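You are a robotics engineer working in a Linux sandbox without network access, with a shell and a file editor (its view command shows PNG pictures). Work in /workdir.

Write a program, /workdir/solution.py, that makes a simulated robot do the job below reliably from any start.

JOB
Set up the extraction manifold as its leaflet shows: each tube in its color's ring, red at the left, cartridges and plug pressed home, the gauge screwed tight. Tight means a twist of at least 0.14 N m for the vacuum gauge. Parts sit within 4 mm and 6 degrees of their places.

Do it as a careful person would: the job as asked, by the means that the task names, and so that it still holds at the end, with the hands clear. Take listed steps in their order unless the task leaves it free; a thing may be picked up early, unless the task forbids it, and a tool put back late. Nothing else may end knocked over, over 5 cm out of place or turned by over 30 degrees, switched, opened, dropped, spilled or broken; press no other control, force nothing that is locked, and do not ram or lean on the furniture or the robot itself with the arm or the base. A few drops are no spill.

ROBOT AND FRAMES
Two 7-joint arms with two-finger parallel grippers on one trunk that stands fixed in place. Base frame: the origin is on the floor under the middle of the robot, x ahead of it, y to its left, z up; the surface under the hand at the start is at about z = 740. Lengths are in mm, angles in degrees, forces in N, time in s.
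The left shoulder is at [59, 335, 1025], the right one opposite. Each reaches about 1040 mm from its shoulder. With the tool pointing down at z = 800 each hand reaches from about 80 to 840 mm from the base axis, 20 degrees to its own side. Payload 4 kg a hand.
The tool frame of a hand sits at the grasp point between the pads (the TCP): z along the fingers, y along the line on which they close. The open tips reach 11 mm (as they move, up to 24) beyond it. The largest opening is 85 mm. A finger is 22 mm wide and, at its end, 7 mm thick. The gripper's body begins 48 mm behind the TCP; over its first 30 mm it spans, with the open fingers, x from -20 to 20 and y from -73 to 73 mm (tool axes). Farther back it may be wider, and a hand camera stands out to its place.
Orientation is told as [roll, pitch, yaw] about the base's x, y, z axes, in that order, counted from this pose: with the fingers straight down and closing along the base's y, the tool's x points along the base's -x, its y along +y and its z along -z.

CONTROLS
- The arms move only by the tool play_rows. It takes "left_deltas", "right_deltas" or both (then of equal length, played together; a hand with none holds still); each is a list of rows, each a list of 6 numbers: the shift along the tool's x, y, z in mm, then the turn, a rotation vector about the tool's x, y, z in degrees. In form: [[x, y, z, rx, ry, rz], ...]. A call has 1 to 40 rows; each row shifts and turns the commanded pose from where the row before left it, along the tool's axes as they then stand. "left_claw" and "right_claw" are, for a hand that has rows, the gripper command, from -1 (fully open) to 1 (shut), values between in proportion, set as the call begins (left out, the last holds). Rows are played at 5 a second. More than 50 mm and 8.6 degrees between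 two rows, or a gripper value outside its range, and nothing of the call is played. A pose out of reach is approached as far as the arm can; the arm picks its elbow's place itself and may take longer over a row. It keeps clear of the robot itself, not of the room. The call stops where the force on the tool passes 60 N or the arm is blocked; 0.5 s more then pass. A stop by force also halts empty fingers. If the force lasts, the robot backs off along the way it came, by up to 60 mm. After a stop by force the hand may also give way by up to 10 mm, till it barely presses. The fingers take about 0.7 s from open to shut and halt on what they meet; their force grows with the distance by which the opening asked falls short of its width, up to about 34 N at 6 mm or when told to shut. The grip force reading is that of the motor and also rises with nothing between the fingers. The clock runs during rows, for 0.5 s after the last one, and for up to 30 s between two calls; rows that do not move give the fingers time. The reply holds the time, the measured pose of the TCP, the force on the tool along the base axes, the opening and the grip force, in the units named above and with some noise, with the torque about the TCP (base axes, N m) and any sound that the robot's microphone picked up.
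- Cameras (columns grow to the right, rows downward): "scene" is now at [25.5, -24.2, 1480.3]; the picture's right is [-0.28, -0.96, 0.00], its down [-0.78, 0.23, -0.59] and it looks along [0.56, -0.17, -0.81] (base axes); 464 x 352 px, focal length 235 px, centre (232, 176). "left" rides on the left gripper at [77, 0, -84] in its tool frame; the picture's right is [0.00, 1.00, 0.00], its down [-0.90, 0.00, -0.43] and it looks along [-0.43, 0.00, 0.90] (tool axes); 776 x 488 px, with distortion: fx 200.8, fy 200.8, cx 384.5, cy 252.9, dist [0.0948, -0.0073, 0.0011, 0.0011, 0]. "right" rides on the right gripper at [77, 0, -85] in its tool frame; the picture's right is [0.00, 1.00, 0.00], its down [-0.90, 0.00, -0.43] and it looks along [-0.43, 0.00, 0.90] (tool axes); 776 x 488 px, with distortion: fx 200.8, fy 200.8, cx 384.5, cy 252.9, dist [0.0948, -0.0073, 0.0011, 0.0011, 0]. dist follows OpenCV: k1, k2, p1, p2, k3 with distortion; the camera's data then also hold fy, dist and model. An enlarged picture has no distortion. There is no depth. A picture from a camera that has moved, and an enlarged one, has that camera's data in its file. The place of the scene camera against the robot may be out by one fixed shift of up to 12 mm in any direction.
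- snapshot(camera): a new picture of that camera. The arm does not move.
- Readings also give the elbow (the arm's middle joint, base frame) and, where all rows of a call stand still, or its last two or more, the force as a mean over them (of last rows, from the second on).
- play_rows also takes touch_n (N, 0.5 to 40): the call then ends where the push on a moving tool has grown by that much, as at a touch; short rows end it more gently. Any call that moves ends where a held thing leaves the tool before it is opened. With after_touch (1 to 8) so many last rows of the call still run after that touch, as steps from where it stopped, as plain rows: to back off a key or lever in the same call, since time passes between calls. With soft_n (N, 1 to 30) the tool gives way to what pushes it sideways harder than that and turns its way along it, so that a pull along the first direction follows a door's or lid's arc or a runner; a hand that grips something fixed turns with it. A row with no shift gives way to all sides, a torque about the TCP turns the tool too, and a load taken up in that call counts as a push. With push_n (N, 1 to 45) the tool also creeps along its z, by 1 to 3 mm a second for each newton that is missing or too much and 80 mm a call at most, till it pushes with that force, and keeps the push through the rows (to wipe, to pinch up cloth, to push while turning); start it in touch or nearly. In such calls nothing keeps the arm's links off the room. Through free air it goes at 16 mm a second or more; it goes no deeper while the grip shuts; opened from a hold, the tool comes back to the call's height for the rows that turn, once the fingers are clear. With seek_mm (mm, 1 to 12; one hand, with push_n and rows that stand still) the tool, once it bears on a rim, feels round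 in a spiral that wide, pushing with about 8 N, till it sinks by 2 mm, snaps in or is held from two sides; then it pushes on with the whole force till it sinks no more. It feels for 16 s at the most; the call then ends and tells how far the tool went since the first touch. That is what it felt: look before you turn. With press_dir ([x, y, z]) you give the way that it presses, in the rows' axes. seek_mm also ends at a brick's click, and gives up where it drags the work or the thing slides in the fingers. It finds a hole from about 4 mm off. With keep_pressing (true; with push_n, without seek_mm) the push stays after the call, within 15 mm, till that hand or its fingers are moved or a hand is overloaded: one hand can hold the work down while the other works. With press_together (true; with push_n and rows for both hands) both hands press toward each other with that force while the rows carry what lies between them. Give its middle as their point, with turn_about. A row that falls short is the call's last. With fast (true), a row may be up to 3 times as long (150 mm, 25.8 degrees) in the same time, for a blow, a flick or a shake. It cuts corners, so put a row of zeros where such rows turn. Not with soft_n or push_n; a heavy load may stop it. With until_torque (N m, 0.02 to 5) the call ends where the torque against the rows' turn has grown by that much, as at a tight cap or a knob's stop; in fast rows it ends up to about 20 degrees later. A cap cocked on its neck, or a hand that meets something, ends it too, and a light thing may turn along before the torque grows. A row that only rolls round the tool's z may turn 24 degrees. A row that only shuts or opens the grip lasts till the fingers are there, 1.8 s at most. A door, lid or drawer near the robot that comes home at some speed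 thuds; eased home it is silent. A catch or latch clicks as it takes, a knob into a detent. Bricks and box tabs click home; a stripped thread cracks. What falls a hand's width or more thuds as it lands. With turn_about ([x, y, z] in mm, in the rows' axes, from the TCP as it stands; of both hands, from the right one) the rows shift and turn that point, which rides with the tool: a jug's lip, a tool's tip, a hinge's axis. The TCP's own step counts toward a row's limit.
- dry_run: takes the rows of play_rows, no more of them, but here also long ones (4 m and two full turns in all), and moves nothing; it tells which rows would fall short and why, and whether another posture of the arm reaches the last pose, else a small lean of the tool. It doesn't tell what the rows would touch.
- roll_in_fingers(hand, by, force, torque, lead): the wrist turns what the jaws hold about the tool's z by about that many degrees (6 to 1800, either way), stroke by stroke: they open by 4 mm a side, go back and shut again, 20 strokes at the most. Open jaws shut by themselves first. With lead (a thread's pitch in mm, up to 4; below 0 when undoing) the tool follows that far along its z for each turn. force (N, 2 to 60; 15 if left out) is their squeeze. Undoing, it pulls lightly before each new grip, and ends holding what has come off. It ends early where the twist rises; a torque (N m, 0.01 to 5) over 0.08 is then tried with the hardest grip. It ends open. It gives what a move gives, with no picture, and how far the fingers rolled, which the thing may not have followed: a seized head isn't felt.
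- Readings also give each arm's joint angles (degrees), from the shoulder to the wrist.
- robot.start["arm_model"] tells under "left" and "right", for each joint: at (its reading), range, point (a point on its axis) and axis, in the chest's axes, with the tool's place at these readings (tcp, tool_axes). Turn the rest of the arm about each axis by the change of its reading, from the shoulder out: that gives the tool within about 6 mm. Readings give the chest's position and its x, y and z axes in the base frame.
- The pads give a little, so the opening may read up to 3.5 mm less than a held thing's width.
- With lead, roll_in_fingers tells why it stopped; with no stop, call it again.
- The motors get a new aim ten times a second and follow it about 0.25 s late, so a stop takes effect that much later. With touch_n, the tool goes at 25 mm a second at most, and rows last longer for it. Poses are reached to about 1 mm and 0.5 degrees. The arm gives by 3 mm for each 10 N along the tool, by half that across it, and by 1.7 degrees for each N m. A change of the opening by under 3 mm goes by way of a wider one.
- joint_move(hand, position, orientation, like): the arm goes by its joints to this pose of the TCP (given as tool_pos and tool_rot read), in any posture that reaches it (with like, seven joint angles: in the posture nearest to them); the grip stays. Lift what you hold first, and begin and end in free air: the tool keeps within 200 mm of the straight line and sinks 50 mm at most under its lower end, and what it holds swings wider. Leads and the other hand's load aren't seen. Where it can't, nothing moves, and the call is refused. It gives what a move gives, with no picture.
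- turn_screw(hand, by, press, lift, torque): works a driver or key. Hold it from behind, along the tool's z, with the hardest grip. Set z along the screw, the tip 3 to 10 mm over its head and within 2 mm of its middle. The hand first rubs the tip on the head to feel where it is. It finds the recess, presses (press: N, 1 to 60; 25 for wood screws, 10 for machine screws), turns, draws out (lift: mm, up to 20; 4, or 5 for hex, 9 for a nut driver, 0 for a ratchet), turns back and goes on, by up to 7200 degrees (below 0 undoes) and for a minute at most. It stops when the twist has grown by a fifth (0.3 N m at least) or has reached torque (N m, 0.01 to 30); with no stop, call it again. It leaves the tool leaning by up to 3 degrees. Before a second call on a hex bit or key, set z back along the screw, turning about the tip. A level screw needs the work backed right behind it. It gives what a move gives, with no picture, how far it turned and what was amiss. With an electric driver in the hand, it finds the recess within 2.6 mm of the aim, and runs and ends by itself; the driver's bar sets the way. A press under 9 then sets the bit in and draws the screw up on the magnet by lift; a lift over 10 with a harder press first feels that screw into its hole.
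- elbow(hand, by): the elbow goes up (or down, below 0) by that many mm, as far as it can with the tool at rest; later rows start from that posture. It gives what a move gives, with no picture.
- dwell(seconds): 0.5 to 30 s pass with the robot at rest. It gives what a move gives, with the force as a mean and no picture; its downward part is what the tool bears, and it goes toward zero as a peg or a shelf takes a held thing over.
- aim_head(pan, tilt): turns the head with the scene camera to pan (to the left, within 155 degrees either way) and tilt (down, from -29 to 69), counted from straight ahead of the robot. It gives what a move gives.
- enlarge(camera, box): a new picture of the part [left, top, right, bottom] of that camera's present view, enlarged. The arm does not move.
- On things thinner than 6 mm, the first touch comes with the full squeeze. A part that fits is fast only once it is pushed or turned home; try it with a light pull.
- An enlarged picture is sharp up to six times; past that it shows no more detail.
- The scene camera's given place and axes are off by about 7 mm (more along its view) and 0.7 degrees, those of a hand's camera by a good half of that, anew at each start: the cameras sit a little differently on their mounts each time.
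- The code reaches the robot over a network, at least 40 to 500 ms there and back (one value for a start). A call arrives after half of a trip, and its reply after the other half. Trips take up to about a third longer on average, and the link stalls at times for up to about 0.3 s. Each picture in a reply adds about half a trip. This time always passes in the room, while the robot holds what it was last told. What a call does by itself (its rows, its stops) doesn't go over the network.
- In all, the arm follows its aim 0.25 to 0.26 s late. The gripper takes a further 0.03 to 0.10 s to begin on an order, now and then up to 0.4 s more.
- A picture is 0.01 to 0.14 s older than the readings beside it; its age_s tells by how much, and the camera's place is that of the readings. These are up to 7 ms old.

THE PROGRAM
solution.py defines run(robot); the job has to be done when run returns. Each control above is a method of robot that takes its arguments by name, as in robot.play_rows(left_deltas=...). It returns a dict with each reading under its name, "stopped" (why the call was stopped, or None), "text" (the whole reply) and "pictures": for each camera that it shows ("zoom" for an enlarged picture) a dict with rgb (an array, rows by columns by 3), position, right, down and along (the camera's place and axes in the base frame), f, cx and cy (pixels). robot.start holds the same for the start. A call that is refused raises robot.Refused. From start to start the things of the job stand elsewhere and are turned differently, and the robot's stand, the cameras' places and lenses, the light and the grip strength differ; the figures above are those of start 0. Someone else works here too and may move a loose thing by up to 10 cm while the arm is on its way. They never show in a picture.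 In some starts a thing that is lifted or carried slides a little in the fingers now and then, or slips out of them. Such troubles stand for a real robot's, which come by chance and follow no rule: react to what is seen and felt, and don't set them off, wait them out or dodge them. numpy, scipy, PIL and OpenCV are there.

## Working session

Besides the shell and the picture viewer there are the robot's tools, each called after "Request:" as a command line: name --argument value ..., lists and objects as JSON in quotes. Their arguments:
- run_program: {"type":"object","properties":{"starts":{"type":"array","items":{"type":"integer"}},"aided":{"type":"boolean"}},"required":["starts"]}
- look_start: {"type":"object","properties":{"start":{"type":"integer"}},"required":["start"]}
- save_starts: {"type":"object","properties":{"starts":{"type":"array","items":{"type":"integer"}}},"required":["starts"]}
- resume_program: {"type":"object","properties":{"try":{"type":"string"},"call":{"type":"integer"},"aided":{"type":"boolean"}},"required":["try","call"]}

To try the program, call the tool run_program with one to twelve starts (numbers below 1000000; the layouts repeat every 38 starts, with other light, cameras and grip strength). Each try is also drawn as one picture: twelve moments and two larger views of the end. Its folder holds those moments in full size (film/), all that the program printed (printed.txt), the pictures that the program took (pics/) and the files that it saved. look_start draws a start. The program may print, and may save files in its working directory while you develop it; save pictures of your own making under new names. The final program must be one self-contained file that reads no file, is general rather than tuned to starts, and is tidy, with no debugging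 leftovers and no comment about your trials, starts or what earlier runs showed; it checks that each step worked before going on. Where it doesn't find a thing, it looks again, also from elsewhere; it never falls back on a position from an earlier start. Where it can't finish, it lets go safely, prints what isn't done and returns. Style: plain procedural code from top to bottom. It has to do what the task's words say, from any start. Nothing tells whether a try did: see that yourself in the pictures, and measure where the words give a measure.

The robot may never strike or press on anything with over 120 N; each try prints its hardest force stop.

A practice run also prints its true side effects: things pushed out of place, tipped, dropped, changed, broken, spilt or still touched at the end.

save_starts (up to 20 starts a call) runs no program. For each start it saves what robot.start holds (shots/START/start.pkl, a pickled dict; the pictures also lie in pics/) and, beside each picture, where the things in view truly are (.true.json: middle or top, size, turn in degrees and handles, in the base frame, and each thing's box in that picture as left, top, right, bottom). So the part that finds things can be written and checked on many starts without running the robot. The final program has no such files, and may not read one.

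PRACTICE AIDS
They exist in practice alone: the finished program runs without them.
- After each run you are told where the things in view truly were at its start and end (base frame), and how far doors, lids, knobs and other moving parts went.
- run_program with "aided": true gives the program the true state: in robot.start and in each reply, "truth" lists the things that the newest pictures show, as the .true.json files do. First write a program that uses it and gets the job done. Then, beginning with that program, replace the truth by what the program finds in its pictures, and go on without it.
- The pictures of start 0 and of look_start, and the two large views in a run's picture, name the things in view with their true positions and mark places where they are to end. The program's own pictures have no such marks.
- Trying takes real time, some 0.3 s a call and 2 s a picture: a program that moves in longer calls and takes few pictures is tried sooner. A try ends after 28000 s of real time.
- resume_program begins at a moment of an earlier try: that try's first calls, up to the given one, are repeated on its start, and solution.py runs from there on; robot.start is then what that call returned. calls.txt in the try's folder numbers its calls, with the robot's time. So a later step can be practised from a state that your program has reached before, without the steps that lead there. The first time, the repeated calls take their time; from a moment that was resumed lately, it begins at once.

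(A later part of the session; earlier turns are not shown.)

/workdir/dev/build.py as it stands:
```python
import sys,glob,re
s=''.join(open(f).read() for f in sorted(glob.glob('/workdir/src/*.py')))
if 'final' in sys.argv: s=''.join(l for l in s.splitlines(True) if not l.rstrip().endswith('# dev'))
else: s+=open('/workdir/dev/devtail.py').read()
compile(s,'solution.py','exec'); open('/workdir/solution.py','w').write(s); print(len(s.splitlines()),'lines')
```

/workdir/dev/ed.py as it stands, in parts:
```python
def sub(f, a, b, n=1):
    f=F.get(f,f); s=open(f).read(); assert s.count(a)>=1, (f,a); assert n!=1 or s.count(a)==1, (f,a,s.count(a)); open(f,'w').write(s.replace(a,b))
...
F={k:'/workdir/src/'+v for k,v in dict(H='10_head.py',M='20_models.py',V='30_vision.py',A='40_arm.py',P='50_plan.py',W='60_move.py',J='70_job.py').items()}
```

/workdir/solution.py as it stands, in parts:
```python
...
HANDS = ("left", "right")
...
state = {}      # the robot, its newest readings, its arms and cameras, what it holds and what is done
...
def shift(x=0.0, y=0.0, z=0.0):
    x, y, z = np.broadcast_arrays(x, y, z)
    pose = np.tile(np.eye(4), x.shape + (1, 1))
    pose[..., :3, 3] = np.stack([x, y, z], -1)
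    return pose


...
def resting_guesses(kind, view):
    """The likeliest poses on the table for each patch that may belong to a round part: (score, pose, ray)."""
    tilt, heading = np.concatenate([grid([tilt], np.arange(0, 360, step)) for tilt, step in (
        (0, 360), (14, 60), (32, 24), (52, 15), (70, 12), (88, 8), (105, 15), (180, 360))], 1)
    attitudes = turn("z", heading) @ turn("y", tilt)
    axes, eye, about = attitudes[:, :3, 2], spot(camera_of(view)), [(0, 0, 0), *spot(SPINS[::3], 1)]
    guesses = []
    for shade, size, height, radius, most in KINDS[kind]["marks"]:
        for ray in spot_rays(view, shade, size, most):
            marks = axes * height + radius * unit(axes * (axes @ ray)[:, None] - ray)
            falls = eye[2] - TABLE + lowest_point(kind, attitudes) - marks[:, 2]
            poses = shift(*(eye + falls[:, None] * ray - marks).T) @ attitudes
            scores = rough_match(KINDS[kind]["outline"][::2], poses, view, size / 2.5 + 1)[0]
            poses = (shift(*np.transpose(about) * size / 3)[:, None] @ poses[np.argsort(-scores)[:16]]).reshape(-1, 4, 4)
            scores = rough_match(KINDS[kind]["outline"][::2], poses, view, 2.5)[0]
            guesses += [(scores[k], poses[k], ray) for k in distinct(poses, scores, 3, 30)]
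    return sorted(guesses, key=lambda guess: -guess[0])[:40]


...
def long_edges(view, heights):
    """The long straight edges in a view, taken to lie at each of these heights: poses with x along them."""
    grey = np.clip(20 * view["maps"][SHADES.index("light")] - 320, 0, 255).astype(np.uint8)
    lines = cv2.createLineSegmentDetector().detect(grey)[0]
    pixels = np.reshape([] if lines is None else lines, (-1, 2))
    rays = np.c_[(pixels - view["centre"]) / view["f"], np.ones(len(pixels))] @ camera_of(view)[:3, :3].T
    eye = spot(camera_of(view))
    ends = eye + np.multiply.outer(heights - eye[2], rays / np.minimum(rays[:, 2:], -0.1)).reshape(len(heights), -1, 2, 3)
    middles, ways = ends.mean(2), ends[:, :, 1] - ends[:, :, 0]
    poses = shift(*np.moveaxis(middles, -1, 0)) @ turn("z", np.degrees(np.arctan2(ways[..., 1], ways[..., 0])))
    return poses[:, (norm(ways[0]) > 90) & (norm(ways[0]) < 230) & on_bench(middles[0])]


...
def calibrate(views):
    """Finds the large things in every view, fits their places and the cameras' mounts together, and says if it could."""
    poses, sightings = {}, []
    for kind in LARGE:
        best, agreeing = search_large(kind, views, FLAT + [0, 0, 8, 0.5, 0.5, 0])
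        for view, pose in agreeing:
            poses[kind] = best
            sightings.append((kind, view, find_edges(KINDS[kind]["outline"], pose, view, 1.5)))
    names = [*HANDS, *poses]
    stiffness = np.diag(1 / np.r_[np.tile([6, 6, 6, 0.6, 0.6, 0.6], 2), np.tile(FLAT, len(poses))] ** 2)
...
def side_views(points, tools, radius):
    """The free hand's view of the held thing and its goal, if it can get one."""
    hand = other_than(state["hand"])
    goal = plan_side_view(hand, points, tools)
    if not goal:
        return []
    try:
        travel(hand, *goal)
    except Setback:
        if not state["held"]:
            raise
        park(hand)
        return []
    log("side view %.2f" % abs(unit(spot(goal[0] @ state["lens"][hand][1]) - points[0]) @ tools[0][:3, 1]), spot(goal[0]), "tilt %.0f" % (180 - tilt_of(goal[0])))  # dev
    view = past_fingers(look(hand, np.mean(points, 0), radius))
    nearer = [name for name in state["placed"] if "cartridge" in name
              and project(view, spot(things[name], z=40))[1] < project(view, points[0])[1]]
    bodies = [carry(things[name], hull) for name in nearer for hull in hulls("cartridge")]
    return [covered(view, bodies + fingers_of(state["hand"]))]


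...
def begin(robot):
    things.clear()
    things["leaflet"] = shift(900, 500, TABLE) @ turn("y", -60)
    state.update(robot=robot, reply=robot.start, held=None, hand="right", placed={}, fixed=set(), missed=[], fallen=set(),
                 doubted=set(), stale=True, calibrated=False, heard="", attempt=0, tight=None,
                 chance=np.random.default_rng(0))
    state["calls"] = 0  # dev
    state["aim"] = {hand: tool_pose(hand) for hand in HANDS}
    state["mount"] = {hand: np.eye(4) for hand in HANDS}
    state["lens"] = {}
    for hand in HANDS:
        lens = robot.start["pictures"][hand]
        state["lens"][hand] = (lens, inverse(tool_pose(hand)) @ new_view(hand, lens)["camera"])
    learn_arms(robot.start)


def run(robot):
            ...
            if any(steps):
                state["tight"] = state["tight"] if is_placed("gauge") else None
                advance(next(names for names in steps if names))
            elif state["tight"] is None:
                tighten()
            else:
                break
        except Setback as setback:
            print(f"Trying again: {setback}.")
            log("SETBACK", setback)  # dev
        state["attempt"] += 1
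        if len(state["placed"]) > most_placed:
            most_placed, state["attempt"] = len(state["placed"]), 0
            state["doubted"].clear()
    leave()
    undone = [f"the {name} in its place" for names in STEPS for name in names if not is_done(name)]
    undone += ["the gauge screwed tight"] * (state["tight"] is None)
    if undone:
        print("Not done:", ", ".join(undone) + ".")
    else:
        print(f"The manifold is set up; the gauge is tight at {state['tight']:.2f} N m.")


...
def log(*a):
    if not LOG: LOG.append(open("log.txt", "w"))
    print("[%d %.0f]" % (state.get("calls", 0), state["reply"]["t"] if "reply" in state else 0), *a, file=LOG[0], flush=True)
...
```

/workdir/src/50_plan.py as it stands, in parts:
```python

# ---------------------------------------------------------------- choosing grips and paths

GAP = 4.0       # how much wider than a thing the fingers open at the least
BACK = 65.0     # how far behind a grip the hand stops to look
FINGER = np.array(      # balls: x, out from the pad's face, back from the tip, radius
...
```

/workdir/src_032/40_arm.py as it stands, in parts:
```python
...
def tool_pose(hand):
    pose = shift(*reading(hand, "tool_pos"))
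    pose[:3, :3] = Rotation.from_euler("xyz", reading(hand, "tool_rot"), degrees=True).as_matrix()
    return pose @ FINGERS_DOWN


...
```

```bash
cd /workdir; cat dev/se.py dev/sesum.py dev/sum.py; python dev/build.py final; awk 'length>120{print FILENAME": "FNR": "length}' solution.py; python -m pyflakes solution.py 2>&1 | head; python dev/build.py
```

```text
# se.py part nparts [kinds]: search_round on saved surveys; prints per kind the rank of each true thing among guesses / candidates, and its score
exec(open('/workdir/dev/vlib.py').read())
import os
NAMES={'gauge':'vacuum gauge','plug':'vent plug','cartridge':'extraction cartridge',**{c+' tube':c+' collection tube' for c in RING_COLOURS}}
def surveys(part=0,n=1):
    for r in sorted(glob.glob('/workdir/data/surv/*'))[part::n]:
        D=pickle.load(open(r+'/d.pkl','rb')); reset(int(r.split('start')[1])); d=D[-1]
        state['mount']=d['state']['mount']; things.update({k:v for k,v in d['things'].items() if k in LARGE+('leaflet',)})
        V=[]
        for k,x in enumerate(D[:8]):
            h=x['hand']; state['reply']=dict(state['reply']); state['reply'][h+'_tool_pos']=spot(x['tool']); state['reply'][h+'_tool_rot']=Rotation.from_matrix((x['tool']@FINGERS_DOWN)[:3,:3]).as_euler('xyz',degrees=True)
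            V.append(past_fingers(loadview(r+'/%d.png'%k,h)))
        T={(t['name'],tuple(t['centre'])):t for x in D[:8] for t in x['truth'] or [] if 'centre' in t}
        yield os.path.basename(r),V,list(T.values())
def centre(kind,p): return spot(p,z=KINDS[kind]['length']/2)
if __name__=='__main__' and sys.argv[0].endswith('se.py'):
  kinds=sys.argv[3].split(',') if len(sys.argv)>3 else ['gauge','plug','cartridge','red tube','yellow tube']
  rg=resting_guesses
  for name,V,T in surveys(int(sys.argv[1]),int(sys.argv[2])):
    line=name[2:3]+name[-3:]
    for kind in kinds:
        G=[]
        def resting_guesses(k,v):
            g=rg(k,v); G.extend([(-k,*x[1:]) for k,x in enumerate(g)]); return g
        t=time.time(); found=search_round(kind,V); t=time.time()-t; G.sort(key=lambda g:-g[0])
        line+=' | %s %.1fs'%(kind[:3],t)
        true=[x for x in T if x['name']==NAMES[kind]]
        for x in true:
            rank=[-g[0] for k,g in enumerate(G) if norm(centre(kind,g[1])-x['centre'])<14 and abs(tilt_of(g[1])-x['tilt'])<20]
            hit=[k for k,p in enumerate(found) if norm(centre(kind,p)-x['centre'])<5 and abs(tilt_of(p)-x['tilt'])<12]
            line+=' %s:%s'%(rank[1] if rank[1:] else '-', '%.2f'%match(kind,found[hit[0]],V)[0] if hit else 'MISS')
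        ghosts=[p for p in found if all(norm(centre(kind,p)-x['centre'])>25 for x in true)]
        if ghosts: line+=' ghost%.2f'%match(kind,ghosts[0],V)[0]
    print(line,flush=True)
import re,sys,numpy as np
R={}
for l in open('/tmp/a0.txt').readlines()+open('/tmp/a1.txt').readlines():
    name,*parts=l.strip().split(' | ')
    for p in parts:
        k,t,*items=p.split(); r=R.setdefault(k,{'t':[],'rank':[],'miss':[],'low':[],'ghost':[]}); r['t'].append(float(t[:-1]))
        for it in items:
            if it.startswith('ghost'): r['ghost'].append(float(it[5:])); continue
            a,b=it.split(':'); r['rank'].append(999 if a=='-' else int(a))
            if b=='MISS': r['miss'].append(name)
            elif float(b)<.85: r['low'].append((name,b))
for k,r in R.items(): print(k,len(r['t']),'t %.1f'%np.mean(r['t']),'worst ranks',sorted(r['rank'])[-8:],'miss',r['miss'],'low',r['low'],'ghosts',len(r['ghost']),sorted(r['ghost'])[-3:])
import sys,glob,re
for d in sorted(glob.glob('/workdir/runs/%s_*'%sys.argv[1])):
    L=open(d+'/log.txt').read().splitlines()
    print('==',d.split('/')[-1],L[-1][:40],'refused',sum('REFUSED' in l for l in L),'sought',sum('sought' in l for l in L),'lowered',sum('lowered' in l for l in L),'sides',sum('side view' in l for l in L),'thud',sum('thud' in l for l in L))
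    for l in L:
        if 'SETBACK' in l or 'Error' in l or 'posture' in l: print('    ',l[:110])
1902 lines
solution.py: 631: 121
solution.py: 670: 122
solution.py: 713: 121
solution.py: 1863: 122
python3.13: No module named pyflakes
1969 lines
```

```bash
cd /workdir; export OMP_NUM_THREADS=1 OPENBLAS_NUM_THREADS=1; (timeout 560 python dev/se.py 0 2 > /tmp/a0.txt 2>/tmp/e0.txt &  timeout 560 python dev/se.py 1 2 > /tmp/a1.txt 2>/tmp/e1.txt; wait); tail -3 /tmp/e0.txt; python dev/sesum.py
```

```text
gau 48 t 4.4 worst ranks [5, 6, 7, 9, 13, 19, 32, 999] miss [] low [] ghosts 0 []
plu 48 t 1.0 worst ranks [0, 1, 2, 2, 2, 2, 3, 999] miss [] low [('2t68', '0.69')] ghosts 45 [0.85, 0.86, 0.87]
car 48 t 1.6 worst ranks [5, 5, 5, 5, 6, 7, 10, 999] miss [] low [('2t53', '0.79'), ('3t53', '0.79')] ghosts 32 [0.97, 0.98, 0.99]
red 48 t 1.2 worst ranks [2, 2, 2, 2, 2, 3, 3, 3] miss [] low [] ghosts 48 [1.1, 1.11, 1.16]
yel 48 t 1.5 worst ranks [2, 2, 2, 2, 2, 2, 2, 4] miss [] low [('3t40', '0.83')] ghosts 48 [0.95, 1.01, 1.03]
```

```bash
cd /workdir; cat > /tmp/e.py <<'EOF'
exec(open('/workdir/dev/ed.py').read())
sub('V','''            poses = (shift(*np.transpose(about) * size / 3)[:, None] @ poses[np.argsort(-scores)[:16]]).reshape(-1, 4, 4)
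''','''            poses = shift(*np.transpose(about) * size / 3)[:, None] @ poses[np.argsort(-scores)[:16]]
            poses = poses.reshape(-1, 4, 4)
''')
sub('V','''    ends = eye + np.multiply.outer(heights - eye[2], rays / np.minimum(rays[:, 2:], -0.1)).reshape(len(heights), -1, 2, 3)
''','''    rays = (rays / np.minimum(rays[:, 2:], -0.1)).reshape(-1, 2, 3)
    ends = eye + np.multiply.outer(heights - eye[2], rays)
''')
sub('V','''"""Finds the large things in every view, fits their places and the cameras' mounts together, and says if it could."""''',
 '''"""Finds the large things in every view, fits them and the cameras' mounts together, and says if it could."""''')
sub('J','''    state.update(robot=robot, reply=robot.start, held=None, hand="right", placed={}, fixed=set(), missed=[], fallen=set(),
                 doubted=set(), stale=True, calibrated=False, heard="", attempt=0, tight=None,
''','''    state.update(robot=robot, reply=robot.start, held=None, hand="right", placed={}, fixed=set(), missed=[],
                 fallen=set(), doubted=set(), stale=True, calibrated=False, heard="", attempt=0, tight=None,
''')
sub('J','''            print(f"Trying again: {setback}.")
            log("SETBACK", setback)  # dev
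''','''            print(f"Trying again: {setback}.")
            log("SETBACK", setback)  # dev
        except robot.Refused as refusal:
            print(f"Trying again after a refused call: {refusal}")
            log("SETBACK REFUSED", refusal)  # dev
            state.update(stale=True, aim={hand: tool_pose(hand) for hand in HANDS})
''')
sub('J','''            return
        except Setback:
            state["attempt"] += 1
''','''            return
        except (Setback, state["robot"].Refused):
            state["attempt"] += 1
''')
sub('P','''


# ---------------------------------------------------------------- choosing''','''

# ---------------------------------------------------------------- choosing''') if open(F['P']).read().startswith('\n\n\n') else None
EOF
python /tmp/e.py; tail -c 200 src/40_arm.py | cat -A | tail -4; head -4 src/50_plan.py | cat -A; python dev/build.py final; awk 'length>120{print FILENAME": "FNR": "length}' solution.py; python - <<'EOF'
import re
s=open('/workdir/solution.py').read()
print([s[:m.start()].count('\n') for m in re.finditer(r'\n\n\n\n',s)])
names=re.findall(r'^def (\w+)',s,re.M)+re.findall(r'^([A-Z_]+) =',s,re.M)
print([n for n in names if len(re.findall(r'\b'+n+r'\b',s))<2])
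EOF
python dev/build.py
```

```text
        cost[np.abs(np.diff(q, axis=1)).max((1, 3)) > 50] = np.inf$
    best = cost.argmin(1)$
    return q[np.arange(runs), :, best], cost[np.arange(runs), best]$
$
$
$
# ---------------------------------------------------------------- choosing grips and paths$
$
1907 lines
[963]
[]
1975 lines
```

```bash
cd /workdir; python - <<'EOF'
p='/workdir/src/40_arm.py'; s=open(p).read().rstrip('\n')+'\n'; open(p,'w').write(s)
EOF
python dev/build.py
```

```text
1974 lines
```

Request:
run_program --starts '[152,158,162,167,169,171,173,178,179,181,185,186]' --aided true

```text
start 152: the program ran to its end; ended at 1098 s after 497 calls; force stops 0; side effects: none; picture: runs/036_start152/film.png
truly, at the start (base frame, mm): glass manifold tank middle [553.0, -139.0, 788.0], turned -84.0 degrees; tube rack middle [501.0, -419.0, 780.0], turned -116.0 degrees; manifold lid middle [685.0, -145.0, 767.0], turned -85.0 degrees; red collection tube middle [613.0, 111.0, 782.0], turned -95.0 degrees; yellow collection tube middle [525.0, 119.0, 782.0], turned -95.0 degrees; green collection tube middle [656.0, 107.0, 782.0], turned -95.0 degrees; blue collection tube middle [569.0, 115.0, 782.0], turned -95.0 degrees; extraction cartridge middle [379.0, -71.0, 749.0], turned -80.0 degrees; extraction cartridge middle [567.0, 68.0, 782.0], turned -95.0 degrees; extraction cartridge middle [611.0, 65.0, 782.0], turned -95.0 degrees; extraction cartridge middle [701.0, -8.0, 749.0], turned 110.0 degrees; vacuum gauge middle [706.0, 102.0, 770.0], turned -95.0 degrees; vent plug middle [726.0, -31.0, 748.0], turned -168.0 degrees; parts holder middle [614.0, 86.0, 756.0], turned -95.0 degrees
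truly, at the end (base frame, mm): glass manifold tank middle [553.0, -139.0, 788.0], turned -84.0 degrees; tube rack middle [549.0, -112.0, 794.0], turned -83.0 degrees; manifold lid middle [550.0, -113.0, 844.0], turned -84.0 degrees; red collection tube middle [542.0, -56.0, 795.0], turned -74.0 degrees; yellow collection tube middle [547.0, -94.0, 795.0], turned -134.0 degrees; green collection tube middle [552.0, -131.0, 795.0], turned -133.0 degrees; blue collection tube middle [556.0, -168.0, 795.0], turned -88.0 degrees; extraction cartridge middle [544.0, -56.0, 899.0], turned -12.0 degrees; extraction cartridge middle [556.0, -170.0, 899.0], turned -133.0 degrees; extraction cartridge middle [548.0, -94.0, 899.0], turned -142.0 degrees; extraction cartridge middle [552.0, -132.0, 899.0], turned 83.0 degrees; vacuum gauge middle [538.0, -248.0, 800.0], turned -29.0 degrees; vent plug middle [590.0, -243.0, 796.0], turned -106.0 degrees; cover nut middle [575.0, -672.0, 847.0], turned -90.0 degrees; pump head cover middle [575.0, -730.0, 838.0], turned -90.0 degrees; blue t-shirt middle [468.0, 607.0, 784.0], its own corners (two of the hem, then the upper outer ends) [[562.0, 616.0, 744.0], [458.0, 588.0, 742.0], [549.0, 736.0, 752.0], [537.0, 547.0, 741.0]], the middle of its top edge [357.0, 640.0, 744.0], 12% lying open
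The manifold is set up; the gauge is tight at 0.41 N m.

start 158: the program ran to its end; ended at 1104 s after 446 calls; force stops 0; side effects: none; picture: runs/036_start158/film.png
truly, at the start (base frame, mm): glass manifold tank middle [575.0, -123.0, 788.0], turned -71.0 degrees; tube rack middle [621.0, -372.0, 780.0], turned 49.0 degrees; manifold lid middle [737.0, -123.0, 767.0], turned -85.0 degrees; red collection tube middle [655.0, 148.0, 782.0], turned -90.0 degrees; yellow collection tube middle [567.0, 148.0, 782.0], turned -90.0 degrees; green collection tube middle [699.0, 148.0, 782.0], turned -90.0 degrees; blue collection tube middle [611.0, 148.0, 782.0], turned -90.0 degrees; extraction cartridge middle [426.0, -1.0, 749.0], turned -83.0 degrees; extraction cartridge middle [633.0, 133.0, 753.0], turned 1.0 degrees; extraction cartridge middle [716.0, 25.0, 749.0], turned -100.0 degrees; extraction cartridge middle [701.0, 102.0, 782.0], turned -90.0 degrees; vacuum gauge middle [748.0, 204.0, 758.0], turned -172.0 degrees; vent plug middle [791.0, 45.0, 754.0], turned -26.0 degrees; parts holder middle [659.0, 124.0, 756.0], turned -90.0 degrees
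truly, at the end (base frame, mm): glass manifold tank middle [575.0, -124.0, 788.0], turned -71.0 degrees; tube rack middle [567.0, -98.0, 794.0], turned -71.0 degrees; manifold lid middle [567.0, -99.0, 844.0], turned -71.0 degrees; red collection tube middle [548.0, -45.0, 795.0], turned -161.0 degrees; yellow collection tube middle [560.0, -81.0, 795.0], turned -117.0 degrees; green collection tube middle [574.0, -116.0, 795.0], turned -71.0 degrees; blue collection tube middle [586.0, -152.0, 795.0], turned -71.0 degrees; extraction cartridge middle [573.0, -117.0, 899.0], turned -176.0 degrees; extraction cartridge middle [561.0, -81.0, 899.0], turned 169.0 degrees; extraction cartridge middle [585.0, -153.0, 899.0], turned 24.0 degrees; extraction cartridge middle [549.0, -45.0, 899.0], turned -62.0 degrees; vacuum gauge middle [585.0, -233.0, 800.0], turned -123.0 degrees; vent plug middle [634.0, -217.0, 796.0], turned -7.0 degrees; cover nut middle [625.0, -622.0, 847.0], turned -90.0 degrees; pump head cover middle [625.0, -680.0, 838.0], turned -90.0 degrees; rotor spider middle [619.0, -680.0, 833.0], turned -90.0 degrees
Trying again: the fingers did not get hold of the cartridge 3.
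The manifold is set up; the gauge is tight at 0.19 N m.

start 162: the program ran to its end; ended at 989 s after 454 calls; force stops 0; side effects: none; picture: runs/036_start162/film.png
truly, at the start (base frame, mm): glass manifold tank middle [477.0, -106.0, 788.0], turned 161.0 degrees; tube rack middle [725.0, -388.0, 780.0], turned -123.0 degrees; manifold lid middle [711.0, -120.0, 767.0], turned 95.0 degrees; red collection tube middle [658.0, 178.0, 782.0], turned -81.0 degrees; yellow collection tube middle [571.0, 164.0, 782.0], turned -81.0 degrees; green collection tube middle [701.0, 184.0, 782.0], turned -81.0 degrees; blue collection tube middle [614.0, 171.0, 782.0], turned -81.0 degrees; extraction cartridge middle [468.0, 101.0, 749.0], turned -134.0 degrees; extraction cartridge middle [623.0, 125.0, 782.0], turned -81.0 degrees; extraction cartridge middle [667.0, 133.0, 782.0], turned -81.0 degrees; extraction cartridge middle [687.0, 44.0, 749.0], turned -66.0 degrees; vacuum gauge middle [763.0, 171.0, 763.0], turned -70.0 degrees; vent plug middle [787.0, -12.0, 754.0], turned -112.0 degrees; parts holder middle [665.0, 155.0, 756.0], turned -81.0 degrees
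truly, at the end (base frame, mm): glass manifold tank middle [477.0, -106.0, 788.0], turned 161.0 degrees; tube rack middle [503.0, -116.0, 794.0], turned 161.0 degrees; manifold lid middle [503.0, -116.0, 844.0], turned 161.0 degrees; red collection tube middle [556.0, -134.0, 795.0], turned -115.0 degrees; yellow collection tube middle [522.0, -123.0, 795.0], turned -145.0 degrees; green collection tube middle [485.0, -110.0, 795.0], turned 171.0 degrees; blue collection tube middle [449.0, -98.0, 795.0], turned -10.0 degrees; extraction cartridge middle [556.0, -134.0, 899.0], turned -155.0 degrees; extraction cartridge middle [521.0, -122.0, 899.0], turned -57.0 degrees; extraction cartridge middle [449.0, -97.0, 899.0], turned -81.0 degrees; extraction cartridge middle [485.0, -110.0, 899.0], turned -16.0 degrees; vacuum gauge middle [385.0, -47.0, 800.0], turned 22.0 degrees; vent plug middle [368.0, -96.0, 796.0], turned -57.0 degrees; cover nut middle [625.0, -622.0, 847.0], turned -90.0 degrees; pump head cover middle [625.0, -680.0, 838.0], turned -90.0 degrees; rotor spider middle [619.0, -680.0, 833.0], turned -90.0 degrees
Trying again: the fingers did not get hold of the rack.
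The manifold is set up; the gauge is tight at 0.19 N m.

start 167: the program ran to its end; ended at 1037 s after 449 calls; force stops 0; side effects: none; picture: runs/036_start167/film.png
truly, at the start (base frame, mm): glass manifold tank middle [571.0, -68.0, 788.0], turned -87.0 degrees; tube rack middle [611.0, -337.0, 780.0], turned -11.0 degrees; manifold lid middle [722.0, -12.0, 767.0], turned 87.0 degrees; red collection tube middle [655.0, 198.0, 782.0], turned -90.0 degrees; yellow collection tube middle [567.0, 198.0, 782.0], turned -90.0 degrees; green collection tube middle [699.0, 198.0, 782.0], turned -90.0 degrees; blue collection tube middle [611.0, 198.0, 782.0], turned -90.0 degrees; extraction cartridge middle [406.0, 103.0, 749.0], turned -27.0 degrees; extraction cartridge middle [613.0, 151.0, 782.0], turned -90.0 degrees; extraction cartridge middle [657.0, 152.0, 782.0], turned -90.0 degrees; extraction cartridge middle [707.0, 101.0, 768.0], turned -24.0 degrees; vacuum gauge middle [751.0, 244.0, 758.0], turned -76.0 degrees; vent plug middle [754.0, 122.0, 754.0], turned -78.0 degrees; parts holder middle [659.0, 174.0, 756.0], turned -90.0 degrees
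truly, at the end (base frame, mm): glass manifold tank middle [571.0, -69.0, 788.0], turned -87.0 degrees; tube rack middle [570.0, -41.0, 794.0], turned -87.0 degrees; manifold lid middle [570.0, -42.0, 844.0], turned 92.0 degrees; red collection tube middle [567.0, 17.0, 795.0], turned -87.0 degrees; yellow collection tube middle [569.0, -23.0, 795.0], turned -147.0 degrees; green collection tube middle [570.0, -59.0, 795.0], turned -58.0 degrees; blue collection tube middle [573.0, -98.0, 795.0], turned -72.0 degrees; extraction cartridge middle [571.0, -62.0, 899.0], turned 2.0 degrees; extraction cartridge middle [572.0, -99.0, 900.0], turned -128.0 degrees; extraction cartridge middle [568.0, 15.0, 899.0], turned -74.0 degrees; extraction cartridge middle [570.0, -23.0, 899.0], turned 138.0 degrees; vacuum gauge middle [550.0, -177.0, 800.0], turned -55.0 degrees; vent plug middle [602.0, -174.0, 796.0], turned -60.0 degrees; cover nut middle [625.0, -572.0, 847.0], turned -90.0 degrees; pump head cover middle [625.0, -630.0, 838.0], turned -90.0 degrees; cover nut middle [625.0, -688.0, 847.0], turned -90.0 degrees
The manifold is set up; the gauge is tight at 0.23 N m.

start 169: the program ran to its end; ended at 1197 s after 495 calls; force stops 0; side effects: none; picture: runs/036_start169/film.png
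truly, at the start (base frame, mm): glass manifold tank middle [468.0, -109.0, 788.0], turned -14.0 degrees; tube rack middle [466.0, -305.0, 780.0], turned 2.0 degrees; manifold lid middle [670.0, -114.0, 767.0], turned 92.0 degrees; red collection tube middle [605.0, 98.0, 782.0], turned -90.0 degrees; yellow collection tube middle [517.0, 98.0, 782.0], turned -90.0 degrees; green collection tube middle [649.0, 98.0, 782.0], turned -90.0 degrees; blue collection tube middle [561.0, 98.0, 782.0], turned -90.0 degrees; extraction cartridge middle [399.0, 16.0, 749.0], turned 111.0 degrees; extraction cartridge middle [563.0, 52.0, 782.0], turned -90.0 degrees; extraction cartridge middle [568.0, 0.0, 749.0], turned 152.0 degrees; extraction cartridge middle [656.0, 25.0, 752.0], turned -67.0 degrees; vacuum gauge middle [747.0, 101.0, 760.0], turned 89.0 degrees; vent plug middle [733.0, -1.0, 754.0], turned -67.0 degrees; parts holder middle [609.0, 74.0, 756.0], turned -90.0 degrees
truly, at the end (base frame, mm): glass manifold tank middle [468.0, -109.0, 788.0], turned -14.0 degrees; tube rack middle [443.0, -102.0, 794.0], turned -14.0 degrees; manifold lid middle [442.0, -103.0, 844.0], turned 166.0 degrees; red collection tube middle [387.0, -87.0, 795.0], turned -104.0 degrees; yellow collection tube middle [425.0, -98.0, 795.0], turned -59.0 degrees; green collection tube middle [462.0, -107.0, 795.0], turned -149.0 degrees; blue collection tube middle [498.0, -116.0, 795.0], turned -29.0 degrees; extraction cartridge middle [386.0, -89.0, 899.0], turned -167.0 degrees; extraction cartridge middle [497.0, -117.0, 899.0], turned -87.0 degrees; extraction cartridge middle [423.0, -98.0, 899.0], turned -59.0 degrees; extraction cartridge middle [460.0, -107.0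, 899.0], turned -170.0 degrees; vacuum gauge middle [566.0, -161.0, 800.0], turned -139.0 degrees; vent plug middle [578.0, -110.0, 796.0], turned -6.0 degrees; cover nut middle [575.0, -672.0, 847.0], turned -90.0 degrees; pump head cover middle [575.0, -730.0, 838.0], turned -90.0 degrees; blue t-shirt middle [468.0, 608.0, 784.0], its own corners (two of the hem, then the upper outer ends) [[562.0, 616.0, 744.0], [457.0, 588.0, 742.0], [548.0, 736.0, 752.0], [537.0, 548.0, 741.0]], the middle of its top edge [357.0, 640.0, 744.0], 12% lying open
Trying again: the rack is not where it was.
Trying again: the gauge is not where it was.
The manifold is set up; the gauge is tight at 0.23 N m.

start 171: the program ran to its end; ended at 1038 s after 421 calls; force stops 0; side effects: none; picture: runs/036_start171/film.png
truly, at the start (base frame, mm): glass manifold tank middle [453.0, -250.0, 788.0], turned -145.0 degrees; tube rack middle [494.0, -514.0, 780.0], turned 98.0 degrees; manifold lid middle [647.0, -273.0, 767.0], turned -84.0 degrees; red collection tube middle [605.0, -2.0, 782.0], turned -90.0 degrees; yellow collection tube middle [517.0, -2.0, 782.0], turned -90.0 degrees; green collection tube middle [649.0, -2.0, 782.0], turned -90.0 degrees; blue collection tube middle [561.0, -2.0, 782.0], turned -90.0 degrees; extraction cartridge middle [422.0, -12.0, 749.0], turned 97.0 degrees; extraction cartridge middle [563.0, -48.0, 782.0], turned -90.0 degrees; extraction cartridge middle [607.0, -48.0, 782.0], turned -90.0 degrees; extraction cartridge middle [661.0, -82.0, 752.0], turned -56.0 degrees; vacuum gauge middle [735.0, 30.0, 758.0], turned -53.0 degrees; vent plug middle [740.0, -33.0, 754.0], turned -157.0 degrees; parts holder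 middle [609.0, -26.0, 756.0], turned -90.0 degrees; manifold leaflet middle [830.0, -341.0, 873.0], turned -94.0 degrees
truly, at the end (base frame, mm): glass manifold tank middle [453.0, -250.0, 788.0], turned -145.0 degrees; tube rack middle [473.0, -236.0, 794.0], turned -145.0 degrees; manifold lid middle [475.0, -236.0, 844.0], turned -145.0 degrees; red collection tube middle [520.0, -204.0, 795.0], turned -175.0 degrees; yellow collection tube middle [488.0, -225.0, 795.0], turned -100.0 degrees; green collection tube middle [457.0, -247.0, 795.0], turned -145.0 degrees; blue collection tube middle [427.0, -268.0, 795.0], turned -145.0 degrees; extraction cartridge middle [428.0, -268.0, 899.0], turned 169.0 degrees; extraction cartridge middle [459.0, -247.0, 899.0], turned -101.0 degrees; extraction cartridge middle [522.0, -203.0, 900.0], turned -82.0 degrees; extraction cartridge middle [490.0, -225.0, 899.0], turned 31.0 degrees; vacuum gauge middle [350.0, -290.0, 800.0], turned -58.0 degrees; vent plug middle [380.0, -333.0, 796.0], turned -31.0 degrees; blue t-shirt middle [468.0, 508.0, 784.0], its own corners (two of the hem, then the upper outer ends) [[562.0, 516.0, 744.0], [457.0, 488.0, 742.0], [548.0, 636.0, 752.0], [537.0, 448.0, 741.0]], the middle of its top edge [357.0, 540.0, 744.0], 12% lying open; cover nut middle [575.0, -772.0, 847.0], turned -90.0 degrees; pump head cover middle [575.0, -830.0, 838.0], turned -90.0 degrees
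The manifold is set up; the gauge is tight at 0.21 N m.

start 173: the program ran to its end; ended at 1026 s after 428 calls; force stops 0; side effects: none; picture: runs/036_start173/film.png
truly, at the start (base frame, mm): glass manifold tank middle [494.0, -211.0, 788.0], turned -85.0 degrees; tube rack middle [670.0, -433.0, 780.0], turned 86.0 degrees; manifold lid middle [674.0, -168.0, 767.0], turned -131.0 degrees; red collection tube middle [655.0, 98.0, 782.0], turned -90.0 degrees; yellow collection tube middle [567.0, 98.0, 782.0], turned -90.0 degrees; green collection tube middle [699.0, 98.0, 782.0], turned -90.0 degrees; blue collection tube middle [611.0, 98.0, 782.0], turned -90.0 degrees; extraction cartridge middle [439.0, 17.0, 749.0], turned 98.0 degrees; extraction cartridge middle [613.0, 52.0, 782.0], turned -90.0 degrees; extraction cartridge middle [657.0, 52.0, 782.0], turned -90.0 degrees; extraction cartridge middle [663.0, -32.0, 749.0], turned 94.0 degrees; vacuum gauge middle [760.0, 157.0, 758.0], turned -119.0 degrees; vent plug middle [760.0, 82.0, 759.0], turned 69.0 degrees; parts holder middle [659.0, 74.0, 756.0], turned -90.0 degrees
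truly, at the end (base frame, mm): glass manifold tank middle [494.0, -212.0, 788.0], turned -85.0 degrees; tube rack middle [492.0, -184.0, 794.0], turned -86.0 degrees; manifold lid middle [491.0, -184.0, 844.0], turned -86.0 degrees; red collection tube middle [488.0, -127.0, 795.0], turned -86.0 degrees; yellow collection tube middle [489.0, -165.0, 795.0], turned -130.0 degrees; green collection tube middle [493.0, -202.0, 795.0], turned -131.0 degrees; blue collection tube middle [496.0, -240.0, 795.0], turned -85.0 degrees; extraction cartridge middle [495.0, -241.0, 899.0], turned -177.0 degrees; extraction cartridge middle [492.0, -203.0, 899.0], turned -80.0 degrees; extraction cartridge middle [486.0, -128.0, 899.0], turned -68.0 degrees; extraction cartridge middle [489.0, -166.0, 899.0], turned 19.0 degrees; vacuum gauge middle [476.0, -321.0, 800.0], turned -82.0 degrees; vent plug middle [528.0, -316.0, 796.0], turned 89.0 degrees; cover nut middle [625.0, -672.0, 847.0], turned -90.0 degrees; blue t-shirt middle [518.0, 608.0, 784.0], its own corners (two of the hem, then the upper outer ends) [[612.0, 616.0, 744.0], [507.0, 588.0, 742.0], [598.0, 736.0, 752.0], [587.0, 548.0, 741.0]], the middle of its top edge [407.0, 640.0, 744.0], 12% lying open; pump head cover middle [625.0, -730.0, 838.0], turned -90.0 degrees
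Trying again: the cartridge 3 has slid in the fingers.
The manifold is set up; the gauge is tight at 0.19 N m.

start 178: the program ran to its end; ended at 1000 s after 458 calls; force stops 0; side effects: none; picture: runs/036_start178/film.png
truly, at the start (base frame, mm): glass manifold tank middle [425.0, -149.0, 788.0], turned 15.0 degrees; tube rack middle [607.0, -361.0, 780.0], turned 82.0 degrees; manifold lid middle [691.0, -97.0, 767.0], turned -97.0 degrees; red collection tube middle [605.0, 148.0, 782.0], turned -90.0 degrees; yellow collection tube middle [517.0, 148.0, 782.0], turned -90.0 degrees; green collection tube middle [649.0, 148.0, 782.0], turned -90.0 degrees; blue collection tube middle [561.0, 148.0, 782.0], turned -90.0 degrees; extraction cartridge middle [425.0, 123.0, 749.0], turned 80.0 degrees; extraction cartridge middle [563.0, 102.0, 782.0], turned -90.0 degrees; extraction cartridge middle [478.0, 3.0, 749.0], turned -110.0 degrees; extraction cartridge middle [651.0, 102.0, 782.0], turned -90.0 degrees; vacuum gauge middle [713.0, 235.0, 758.0], turned -2.0 degrees; vent plug middle [665.0, 56.0, 754.0], turned 70.0 degrees; parts holder middle [609.0, 124.0, 756.0], turned -90.0 degrees; manifold leaflet middle [860.0, -77.0, 873.0], turned -88.0 degrees
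truly, at the end (base frame, mm): glass manifold tank middle [425.0, -150.0, 788.0], turned 15.0 degrees; tube rack middle [399.0, -157.0, 794.0], turned 16.0 degrees; manifold lid middle [399.0, -157.0, 844.0], turned -165.0 degrees; red collection tube middle [344.0, -172.0, 795.0], turned 106.0 degrees; yellow collection tube middle [380.0, -162.0, 795.0], turned -105.0 degrees; green collection tube middle [417.0, -152.0, 795.0], turned -25.0 degrees; blue collection tube middle [453.0, -142.0, 795.0], turned 0.0 degrees; extraction cartridge middle [454.0, -143.0, 899.0], turned -148.0 degrees; extraction cartridge middle [344.0, -172.0, 899.0], turned -68.0 degrees; extraction cartridge middle [380.0, -162.0, 899.0], turned -150.0 degrees; extraction cartridge middle [417.0, -153.0, 899.0], turned -57.0 degrees; vacuum gauge middle [535.0, -146.0, 800.0], turned -168.0 degrees; vent plug middle [521.0, -96.0, 796.0], turned 129.0 degrees; cover nut middle [575.0, -622.0, 847.0], turned -90.0 degrees; pump head cover middle [575.0, -680.0, 838.0], turned -90.0 degrees; rotor spider middle [569.0, -680.0, 833.0], turned -90.0 degrees
The manifold is set up; the gauge is tight at 0.22 N m.

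start 179: the program ran to its end; ended at 1043 s after 449 calls; force stops 0; side effects: none; picture: runs/036_start179/film.png
truly, at the start (base frame, mm): glass manifold tank middle [444.0, -112.0, 788.0], turned -162.0 degrees; tube rack middle [514.0, -374.0, 780.0], turned -70.0 degrees; manifold lid middle [665.0, -90.0, 767.0], turned -90.0 degrees; red collection tube middle [605.0, 148.0, 782.0], turned -90.0 degrees; yellow collection tube middle [517.0, 148.0, 782.0], turned -90.0 degrees; green collection tube middle [649.0, 148.0, 782.0], turned -90.0 degrees; blue collection tube middle [561.0, 148.0, 782.0], turned -90.0 degrees; extraction cartridge middle [414.0, 28.0, 749.0], turned -149.0 degrees; extraction cartridge middle [586.0, 97.0, 782.0], turned -122.0 degrees; extraction cartridge middle [619.0, 43.0, 749.0], turned -100.0 degrees; extraction cartridge middle [651.0, 102.0, 782.0], turned -90.0 degrees; vacuum gauge middle [705.0, 167.0, 763.0], turned -139.0 degrees; vent plug middle [735.0, 15.0, 754.0], turned 141.0 degrees; parts holder middle [609.0, 124.0, 756.0], turned -90.0 degrees
truly, at the end (base frame, mm): glass manifold tank middle [444.0, -112.0, 788.0], turned -162.0 degrees; tube rack middle [468.0, -106.0, 794.0], turned -162.0 degrees; manifold lid middle [469.0, -104.0, 844.0], turned -162.0 degrees; red collection tube middle [521.0, -88.0, 795.0], turned -87.0 degrees; yellow collection tube middle [486.0, -99.0, 795.0], turned -117.0 degrees; green collection tube middle [449.0, -111.0, 795.0], turned -11.0 degrees; blue collection tube middle [413.0, -124.0, 795.0], turned -11.0 degrees; extraction cartridge middle [487.0, -98.0, 899.0], turned -157.0 degrees; extraction cartridge middle [523.0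, -86.0, 899.0], turned -114.0 degrees; extraction cartridge middle [450.0, -110.0, 899.0], turned -145.0 degrees; extraction cartridge middle [414.0, -122.0, 899.0], turned -56.0 degrees; vacuum gauge middle [334.0, -121.0, 800.0], turned -168.0 degrees; vent plug middle [351.0, -170.0, 796.0], turned 174.0 degrees; cover nut middle [575.0, -622.0, 847.0], turned -90.0 degrees; pump head cover middle [575.0, -680.0, 838.0], turned -90.0 degrees; rotor spider middle [569.0, -680.0, 833.0], turned -90.0 degrees
The manifold is set up; the gauge is tight at 0.42 N m.

start 181: the program ran to its end; ended at 1017 s after 461 calls; force stops 0; side effects: none; picture: runs/036_start181/film.png
truly, at the start (base frame, mm): glass manifold tank middle [485.0, -195.0, 788.0], turned 160.0 degrees; tube rack middle [531.0, -470.0, 780.0], turned -148.0 degrees; manifold lid middle [706.0, -227.0, 767.0], turned 94.0 degrees; red collection tube middle [646.0, 96.0, 782.0], turned -92.0 degrees; yellow collection tube middle [559.0, 99.0, 782.0], turned -92.0 degrees; green collection tube middle [690.0, 94.0, 782.0], turned -92.0 degrees; blue collection tube middle [602.0, 97.0, 782.0], turned -92.0 degrees; extraction cartridge middle [491.0, -56.0, 749.0], turned -177.0 degrees; extraction cartridge middle [603.0, 50.0, 782.0], turned -92.0 degrees; extraction cartridge middle [598.0, -33.0, 749.0], turned 142.0 degrees; extraction cartridge middle [707.0, 29.0, 753.0], turned -25.0 degrees; vacuum gauge middle [782.0, 118.0, 760.0], turned -48.0 degrees; vent plug middle [771.0, 15.0, 754.0], turned -83.0 degrees; parts holder middle [650.0, 71.0, 756.0], turned -92.0 degrees; blue t-shirt middle [518.0, 607.0, 784.0], its own corners (two of the hem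, then the upper outer ends) [[612.0, 616.0, 744.0], [508.0, 588.0, 742.0], [599.0, 736.0, 752.0], [587.0, 547.0, 741.0]], the middle of its top edge [407.0, 640.0, 744.0], 12% lying open
truly, at the end (base frame, mm): glass manifold tank middle [485.0, -195.0, 788.0], turned 160.0 degrees; tube rack middle [509.0, -205.0, 794.0], turned 160.0 degrees; manifold lid middle [510.0, -203.0, 844.0], turned 160.0 degrees; red collection tube middle [563.0, -225.0, 795.0], turned -111.0 degrees; yellow collection tube middle [527.0, -212.0, 795.0], turned -141.0 degrees; green collection tube middle [491.0, -199.0, 795.0], turned -39.0 degrees; blue collection tube middle [456.0, -186.0, 795.0], turned -24.0 degrees; extraction cartridge middle [563.0, -222.0, 899.0], turned 179.0 degrees; extraction cartridge middle [492.0, -196.0, 899.0], turned -80.0 degrees; extraction cartridge middle [527.0, -209.0, 899.0], turned 68.0 degrees; extraction cartridge middle [456.0, -183.0, 899.0], turned 100.0 degrees; vacuum gauge middle [393.0, -133.0, 800.0], turned -45.0 degrees; vent plug middle [375.0, -182.0, 796.0], turned -133.0 degrees; cover nut middle [625.0, -672.0, 847.0], turned -90.0 degrees; blue t-shirt middle [518.0, 607.0, 784.0], its own corners (two of the hem, then the upper outer ends) [[612.0, 616.0, 744.0], [508.0, 588.0, 742.0], [599.0, 736.0, 752.0], [587.0, 547.0, 741.0]], the middle of its top edge [407.0, 640.0, 744.0], 12% lying open; pump head cover middle [625.0, -730.0, 838.0], turned -90.0 degrees
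Trying again: the cartridge 2 has slid in the fingers.
Trying again: the fingers did not get hold of the cartridge 3.
The manifold is set up; the gauge is tight at 0.19 N m.

start 185: the program ran to its end; ended at 993 s after 455 calls; force stops 0; side effects: none; picture: runs/036_start185/film.png
truly, at the start (base frame, mm): glass manifold tank middle [473.0, -148.0, 788.0], turned -158.0 degrees; tube rack middle [679.0, -349.0, 780.0], turned 59.0 degrees; manifold lid middle [712.0, -125.0, 767.0], turned 89.0 degrees; red collection tube middle [655.0, 148.0, 782.0], turned -90.0 degrees; yellow collection tube middle [567.0, 148.0, 782.0], turned -90.0 degrees; green collection tube middle [699.0, 148.0, 782.0], turned -90.0 degrees; blue collection tube middle [611.0, 148.0, 782.0], turned -90.0 degrees; extraction cartridge middle [493.0, -13.0, 749.0], turned -69.0 degrees; extraction cartridge middle [625.0, 50.0, 751.0], turned 172.0 degrees; extraction cartridge middle [662.0, 34.0, 749.0], turned -14.0 degrees; extraction cartridge middle [706.0, 71.0, 751.0], turned 127.0 degrees; vacuum gauge middle [803.0, 221.0, 758.0], turned 139.0 degrees; vent plug middle [780.0, 72.0, 754.0], turned 11.0 degrees; parts holder middle [659.0, 124.0, 756.0], turned -90.0 degrees
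truly, at the end (base frame, mm): glass manifold tank middle [472.0, -147.0, 788.0], turned -158.0 degrees; tube rack middle [496.0, -137.0, 794.0], turned -158.0 degrees; manifold lid middle [498.0, -137.0, 844.0], turned 22.0 degrees; red collection tube middle [549.0, -116.0, 795.0], turned -68.0 degrees; yellow collection tube middle [513.0, -130.0, 795.0], turned -113.0 degrees; green collection tube middle [479.0, -144.0, 795.0], turned -158.0 degrees; blue collection tube middle [444.0, -159.0, 795.0], turned 22.0 degrees; extraction cartridge middle [516.0, -130.0, 899.0], turned 170.0 degrees; extraction cartridge middle [551.0, -116.0, 899.0], turned -8.0 degrees; extraction cartridge middle [445.0, -159.0, 899.0], turned -150.0 degrees; extraction cartridge middle [480.0, -144.0, 899.0], turned 6.0 degrees; vacuum gauge middle [363.0, -163.0, 800.0], turned 117.0 degrees; vent plug middle [383.0, -212.0, 796.0], turned -27.0 degrees; cover nut middle [625.0, -622.0, 847.0], turned -90.0 degrees; pump head cover middle [625.0, -680.0, 838.0], turned -90.0 degrees; rotor spider middle [619.0, -680.0, 833.0], turned -90.0 degrees
The manifold is set up; the gauge is tight at 0.21 N m.

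start 186: the program ran to its end; ended at 993 s after 418 calls; force stops 0; side effects: none; picture: runs/036_start186/film.png
truly, at the start (base frame, mm): glass manifold tank middle [530.0, -251.0, 788.0], turned 91.0 degrees; tube rack middle [454.0, -501.0, 780.0], turned 16.0 degrees; manifold lid middle [704.0, -272.0, 767.0], turned -68.0 degrees; red collection tube middle [660.0, 9.0, 782.0], turned -88.0 degrees; yellow collection tube middle [572.0, 6.0, 782.0], turned -88.0 degrees; green collection tube middle [704.0, 11.0, 782.0], turned -88.0 degrees; blue collection tube middle [616.0, 8.0, 782.0], turned -88.0 degrees; extraction cartridge middle [432.0, -27.0, 749.0], turned -17.0 degrees; extraction cartridge middle [620.0, -39.0, 782.0], turned -88.0 degrees; extraction cartridge middle [664.0, -36.0, 782.0], turned -88.0 degrees; extraction cartridge middle [715.0, -66.0, 752.0], turned -35.0 degrees; vacuum gauge middle [745.0, 78.0, 758.0], turned 171.0 degrees; vent plug middle [766.0, -1.0, 759.0], turned -61.0 degrees; parts holder middle [665.0, -15.0, 756.0], turned -88.0 degrees
truly, at the end (base frame, mm): glass manifold tank middle [530.0, -251.0, 788.0], turned 91.0 degrees; tube rack middle [530.0, -279.0, 794.0], turned 91.0 degrees; manifold lid middle [530.0, -277.0, 844.0], turned -89.0 degrees; red collection tube middle [530.0, -337.0, 795.0], turned -147.0 degrees; yellow collection tube middle [530.0, -299.0, 795.0], turned -132.0 degrees; green collection tube middle [529.0, -260.0, 795.0], turned -132.0 degrees; blue collection tube middle [529.0, -221.0, 795.0], turned -87.0 degrees; extraction cartridge middle [530.0, -296.0, 899.0], turned 91.0 degrees; extraction cartridge middle [531.0, -334.0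, 899.0], turned -139.0 degrees; extraction cartridge middle [530.0, -258.0, 899.0], turned -137.0 degrees; extraction cartridge middle [529.0, -220.0, 899.0], turned 59.0 degrees; vacuum gauge middle [555.0, -144.0, 800.0], turned 121.0 degrees; vent plug middle [503.0, -144.0, 796.0], turned -106.0 degrees; blue t-shirt middle [518.0, 508.0, 784.0], its own corners (two of the hem, then the upper outer ends) [[612.0, 516.0, 744.0], [507.0, 488.0, 742.0], [598.0, 636.0, 752.0], [587.0, 448.0, 741.0]], the middle of its top edge [407.0, 540.0, 744.0], 12% lying open; cover nut middle [625.0, -772.0, 847.0], turned -90.0 degrees; pump head cover middle [625.0, -830.0, 838.0], turned -90.0 degrees
The manifold is set up; the gauge is tight at 0.21 N m.
```

```bash
cd /workdir; cp -r src src_036; python dev/sum.py 036; for s in 152 179 167; do echo == $s; grep -E "STROKES|stroke|twist|  !" runs/036_start$s/log.txt | tail -9 | cut -c1-170; done
```

```text
== 036_start152 [496 1098] END cpu 91 12 0.4089189653531 refused 1 sought 0 lowered 14 sides 14 thud 0
== 036_start158 [446 1104] END cpu 83 12 0.1936388261398 refused 0 sought 0 lowered 12 sides 12 thud 0
     [193 473] SETBACK the fingers did not get hold of the cartridge 3
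== 036_start162 [454 989] END cpu 72 12 0.19339207803629 refused 0 sought 0 lowered 12 sides 12 thud 0
     [29 88] SETBACK the fingers did not get hold of the rack
== 036_start167 [449 1037] END cpu 84 12 0.2285527681751 refused 0 sought 0 lowered 13 sides 12 thud 0
== 036_start169 [495 1197] END cpu 112 12 0.228706216833 refused 0 sought 0 lowered 13 sides 13 thud 0
     [23 88] SETBACK the rack is not where it was
     [330 832] SETBACK the gauge is not where it was
== 036_start171 [421 1038] END cpu 77 12 0.2083302956526 refused 0 sought 0 lowered 12 sides 12 thud 0
== 036_start173 [426 1026] END cpu 74 12 0.1934019458164 refused 2 sought 0 lowered 12 sides 13 thud 0
     [243 619] SETBACK the cartridge 3 has slid in the fingers
== 036_start178 [458 1000] END cpu 77 12 0.2201613757435 refused 0 sought 0 lowered 13 sides 13 thud 0
== 036_start179 [449 1042] END cpu 72 12 0.4209839932013 refused 0 sought 0 lowered 12 sides 12 thud 0
== 036_start181 [461 1017] END cpu 79 12 0.1945932777833 refused 0 sought 0 lowered 12 sides 13 thud 0
     [220 510] SETBACK the cartridge 2 has slid in the fingers
     [246 564] SETBACK the fingers did not get hold of the cartridge 3
== 036_start185 [454 993] END cpu 87 12 0.21390815659657 refused 1 sought 0 lowered 13 sides 13 thud 0
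== 036_start186 [417 993] END cpu 75 12 0.21271719464308 refused 1 sought 0 lowered 12 sides 12 thud 0
== 152
[424 980] stroke [ 1.1  3.2 -0.3] [-0.01, -0.03, 0.04] [-0.5 -0.2 -0.7]
[428 987]   ! [] stopped in row 9 (right hand): the torque grew by the amount asked; the commanded pose is now the measured one
[428 987] stroke [-0.4 -0.5 -1. ] [-0.02, -0.01, -0.11] [-0.3 -0.4 -0.3]
[435 995] twist 1066 0.111 [-0.8  0.2 -0.4]
[442 1003] twist 1069 0.120 [ 0.5 -0.9  0.3]
[449 1011] twist 1072 0.160 [-0.8  0.1  0.2]
[456 1019] twist 1075 0.118 [0.  0.4 2.7]
[463 1027] twist 1078 0.163 [ 0.8 -0.2  1. ]
[473 1040] twist 1081 0.409 [ 0.1  0.9 -0.5]
== 179
[377 914] stroke [-0.3 -2.8 -0.1] [-0.22, 0.1, 0.03] [-0.9  0.4 -0.1]
[381 922]   ! [] stopped in row 9 (left hand): the torque grew by the amount asked; the commanded pose is now the measured one
[381 922] stroke [ 0.4 -0.2  0.6] [0.0, 0.02, -0.11] [0.1 0.1 0.5]
[388 931] twist 1068 0.090 [-0.4 -0.2  0.2]
[395 940] twist 1071 0.080 [-0.2  0.5  0.2]
[402 949] twist 1074 0.140 [-0.5 -0.5 -0.3]
[409 958] twist 1077 0.113 [ 1.   0.8 -0.4]
[416 967] twist 1080 0.135 [0.2 0.2 0.1]
[426 982] twist 1083 0.421 [-0.1  0.7 -0.1]
== 167
[386 922] stroke [ 0.9 -0.2  0.3] [0.0, -0.01, -0.01] [-0.8 -0.4  0.5]
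[390 930] stroke [-1.4 -0.9 -0.5] [0.04, 0.0, 0.03] [-0.7 -0.9  0.2]
[394 938] stroke [-1.7 -0.2 -0.6] [0.0, 0.05, 0.02] [-0.1  0.3  0.1]
[398 946]   ! [] stopped in row 9 (right hand): the torque grew by the amount asked; the commanded pose is now the measured one
[398 946] stroke [-1.7  0.9  0.2] [-0.04, 0.0, -0.21] [-0.2 -0.1  0. ]
[405 954] twist 1071 0.107 [ 0.   0.6 -0.7]
[412 962] twist 1074 0.102 [-0.9 -1.   0.2]
[419 970] twist 1077 0.120 [-0.1  0.2 -0.3]
[426 979] twist 1080 0.229 [ 0.4 -0.4 -0.8]
```

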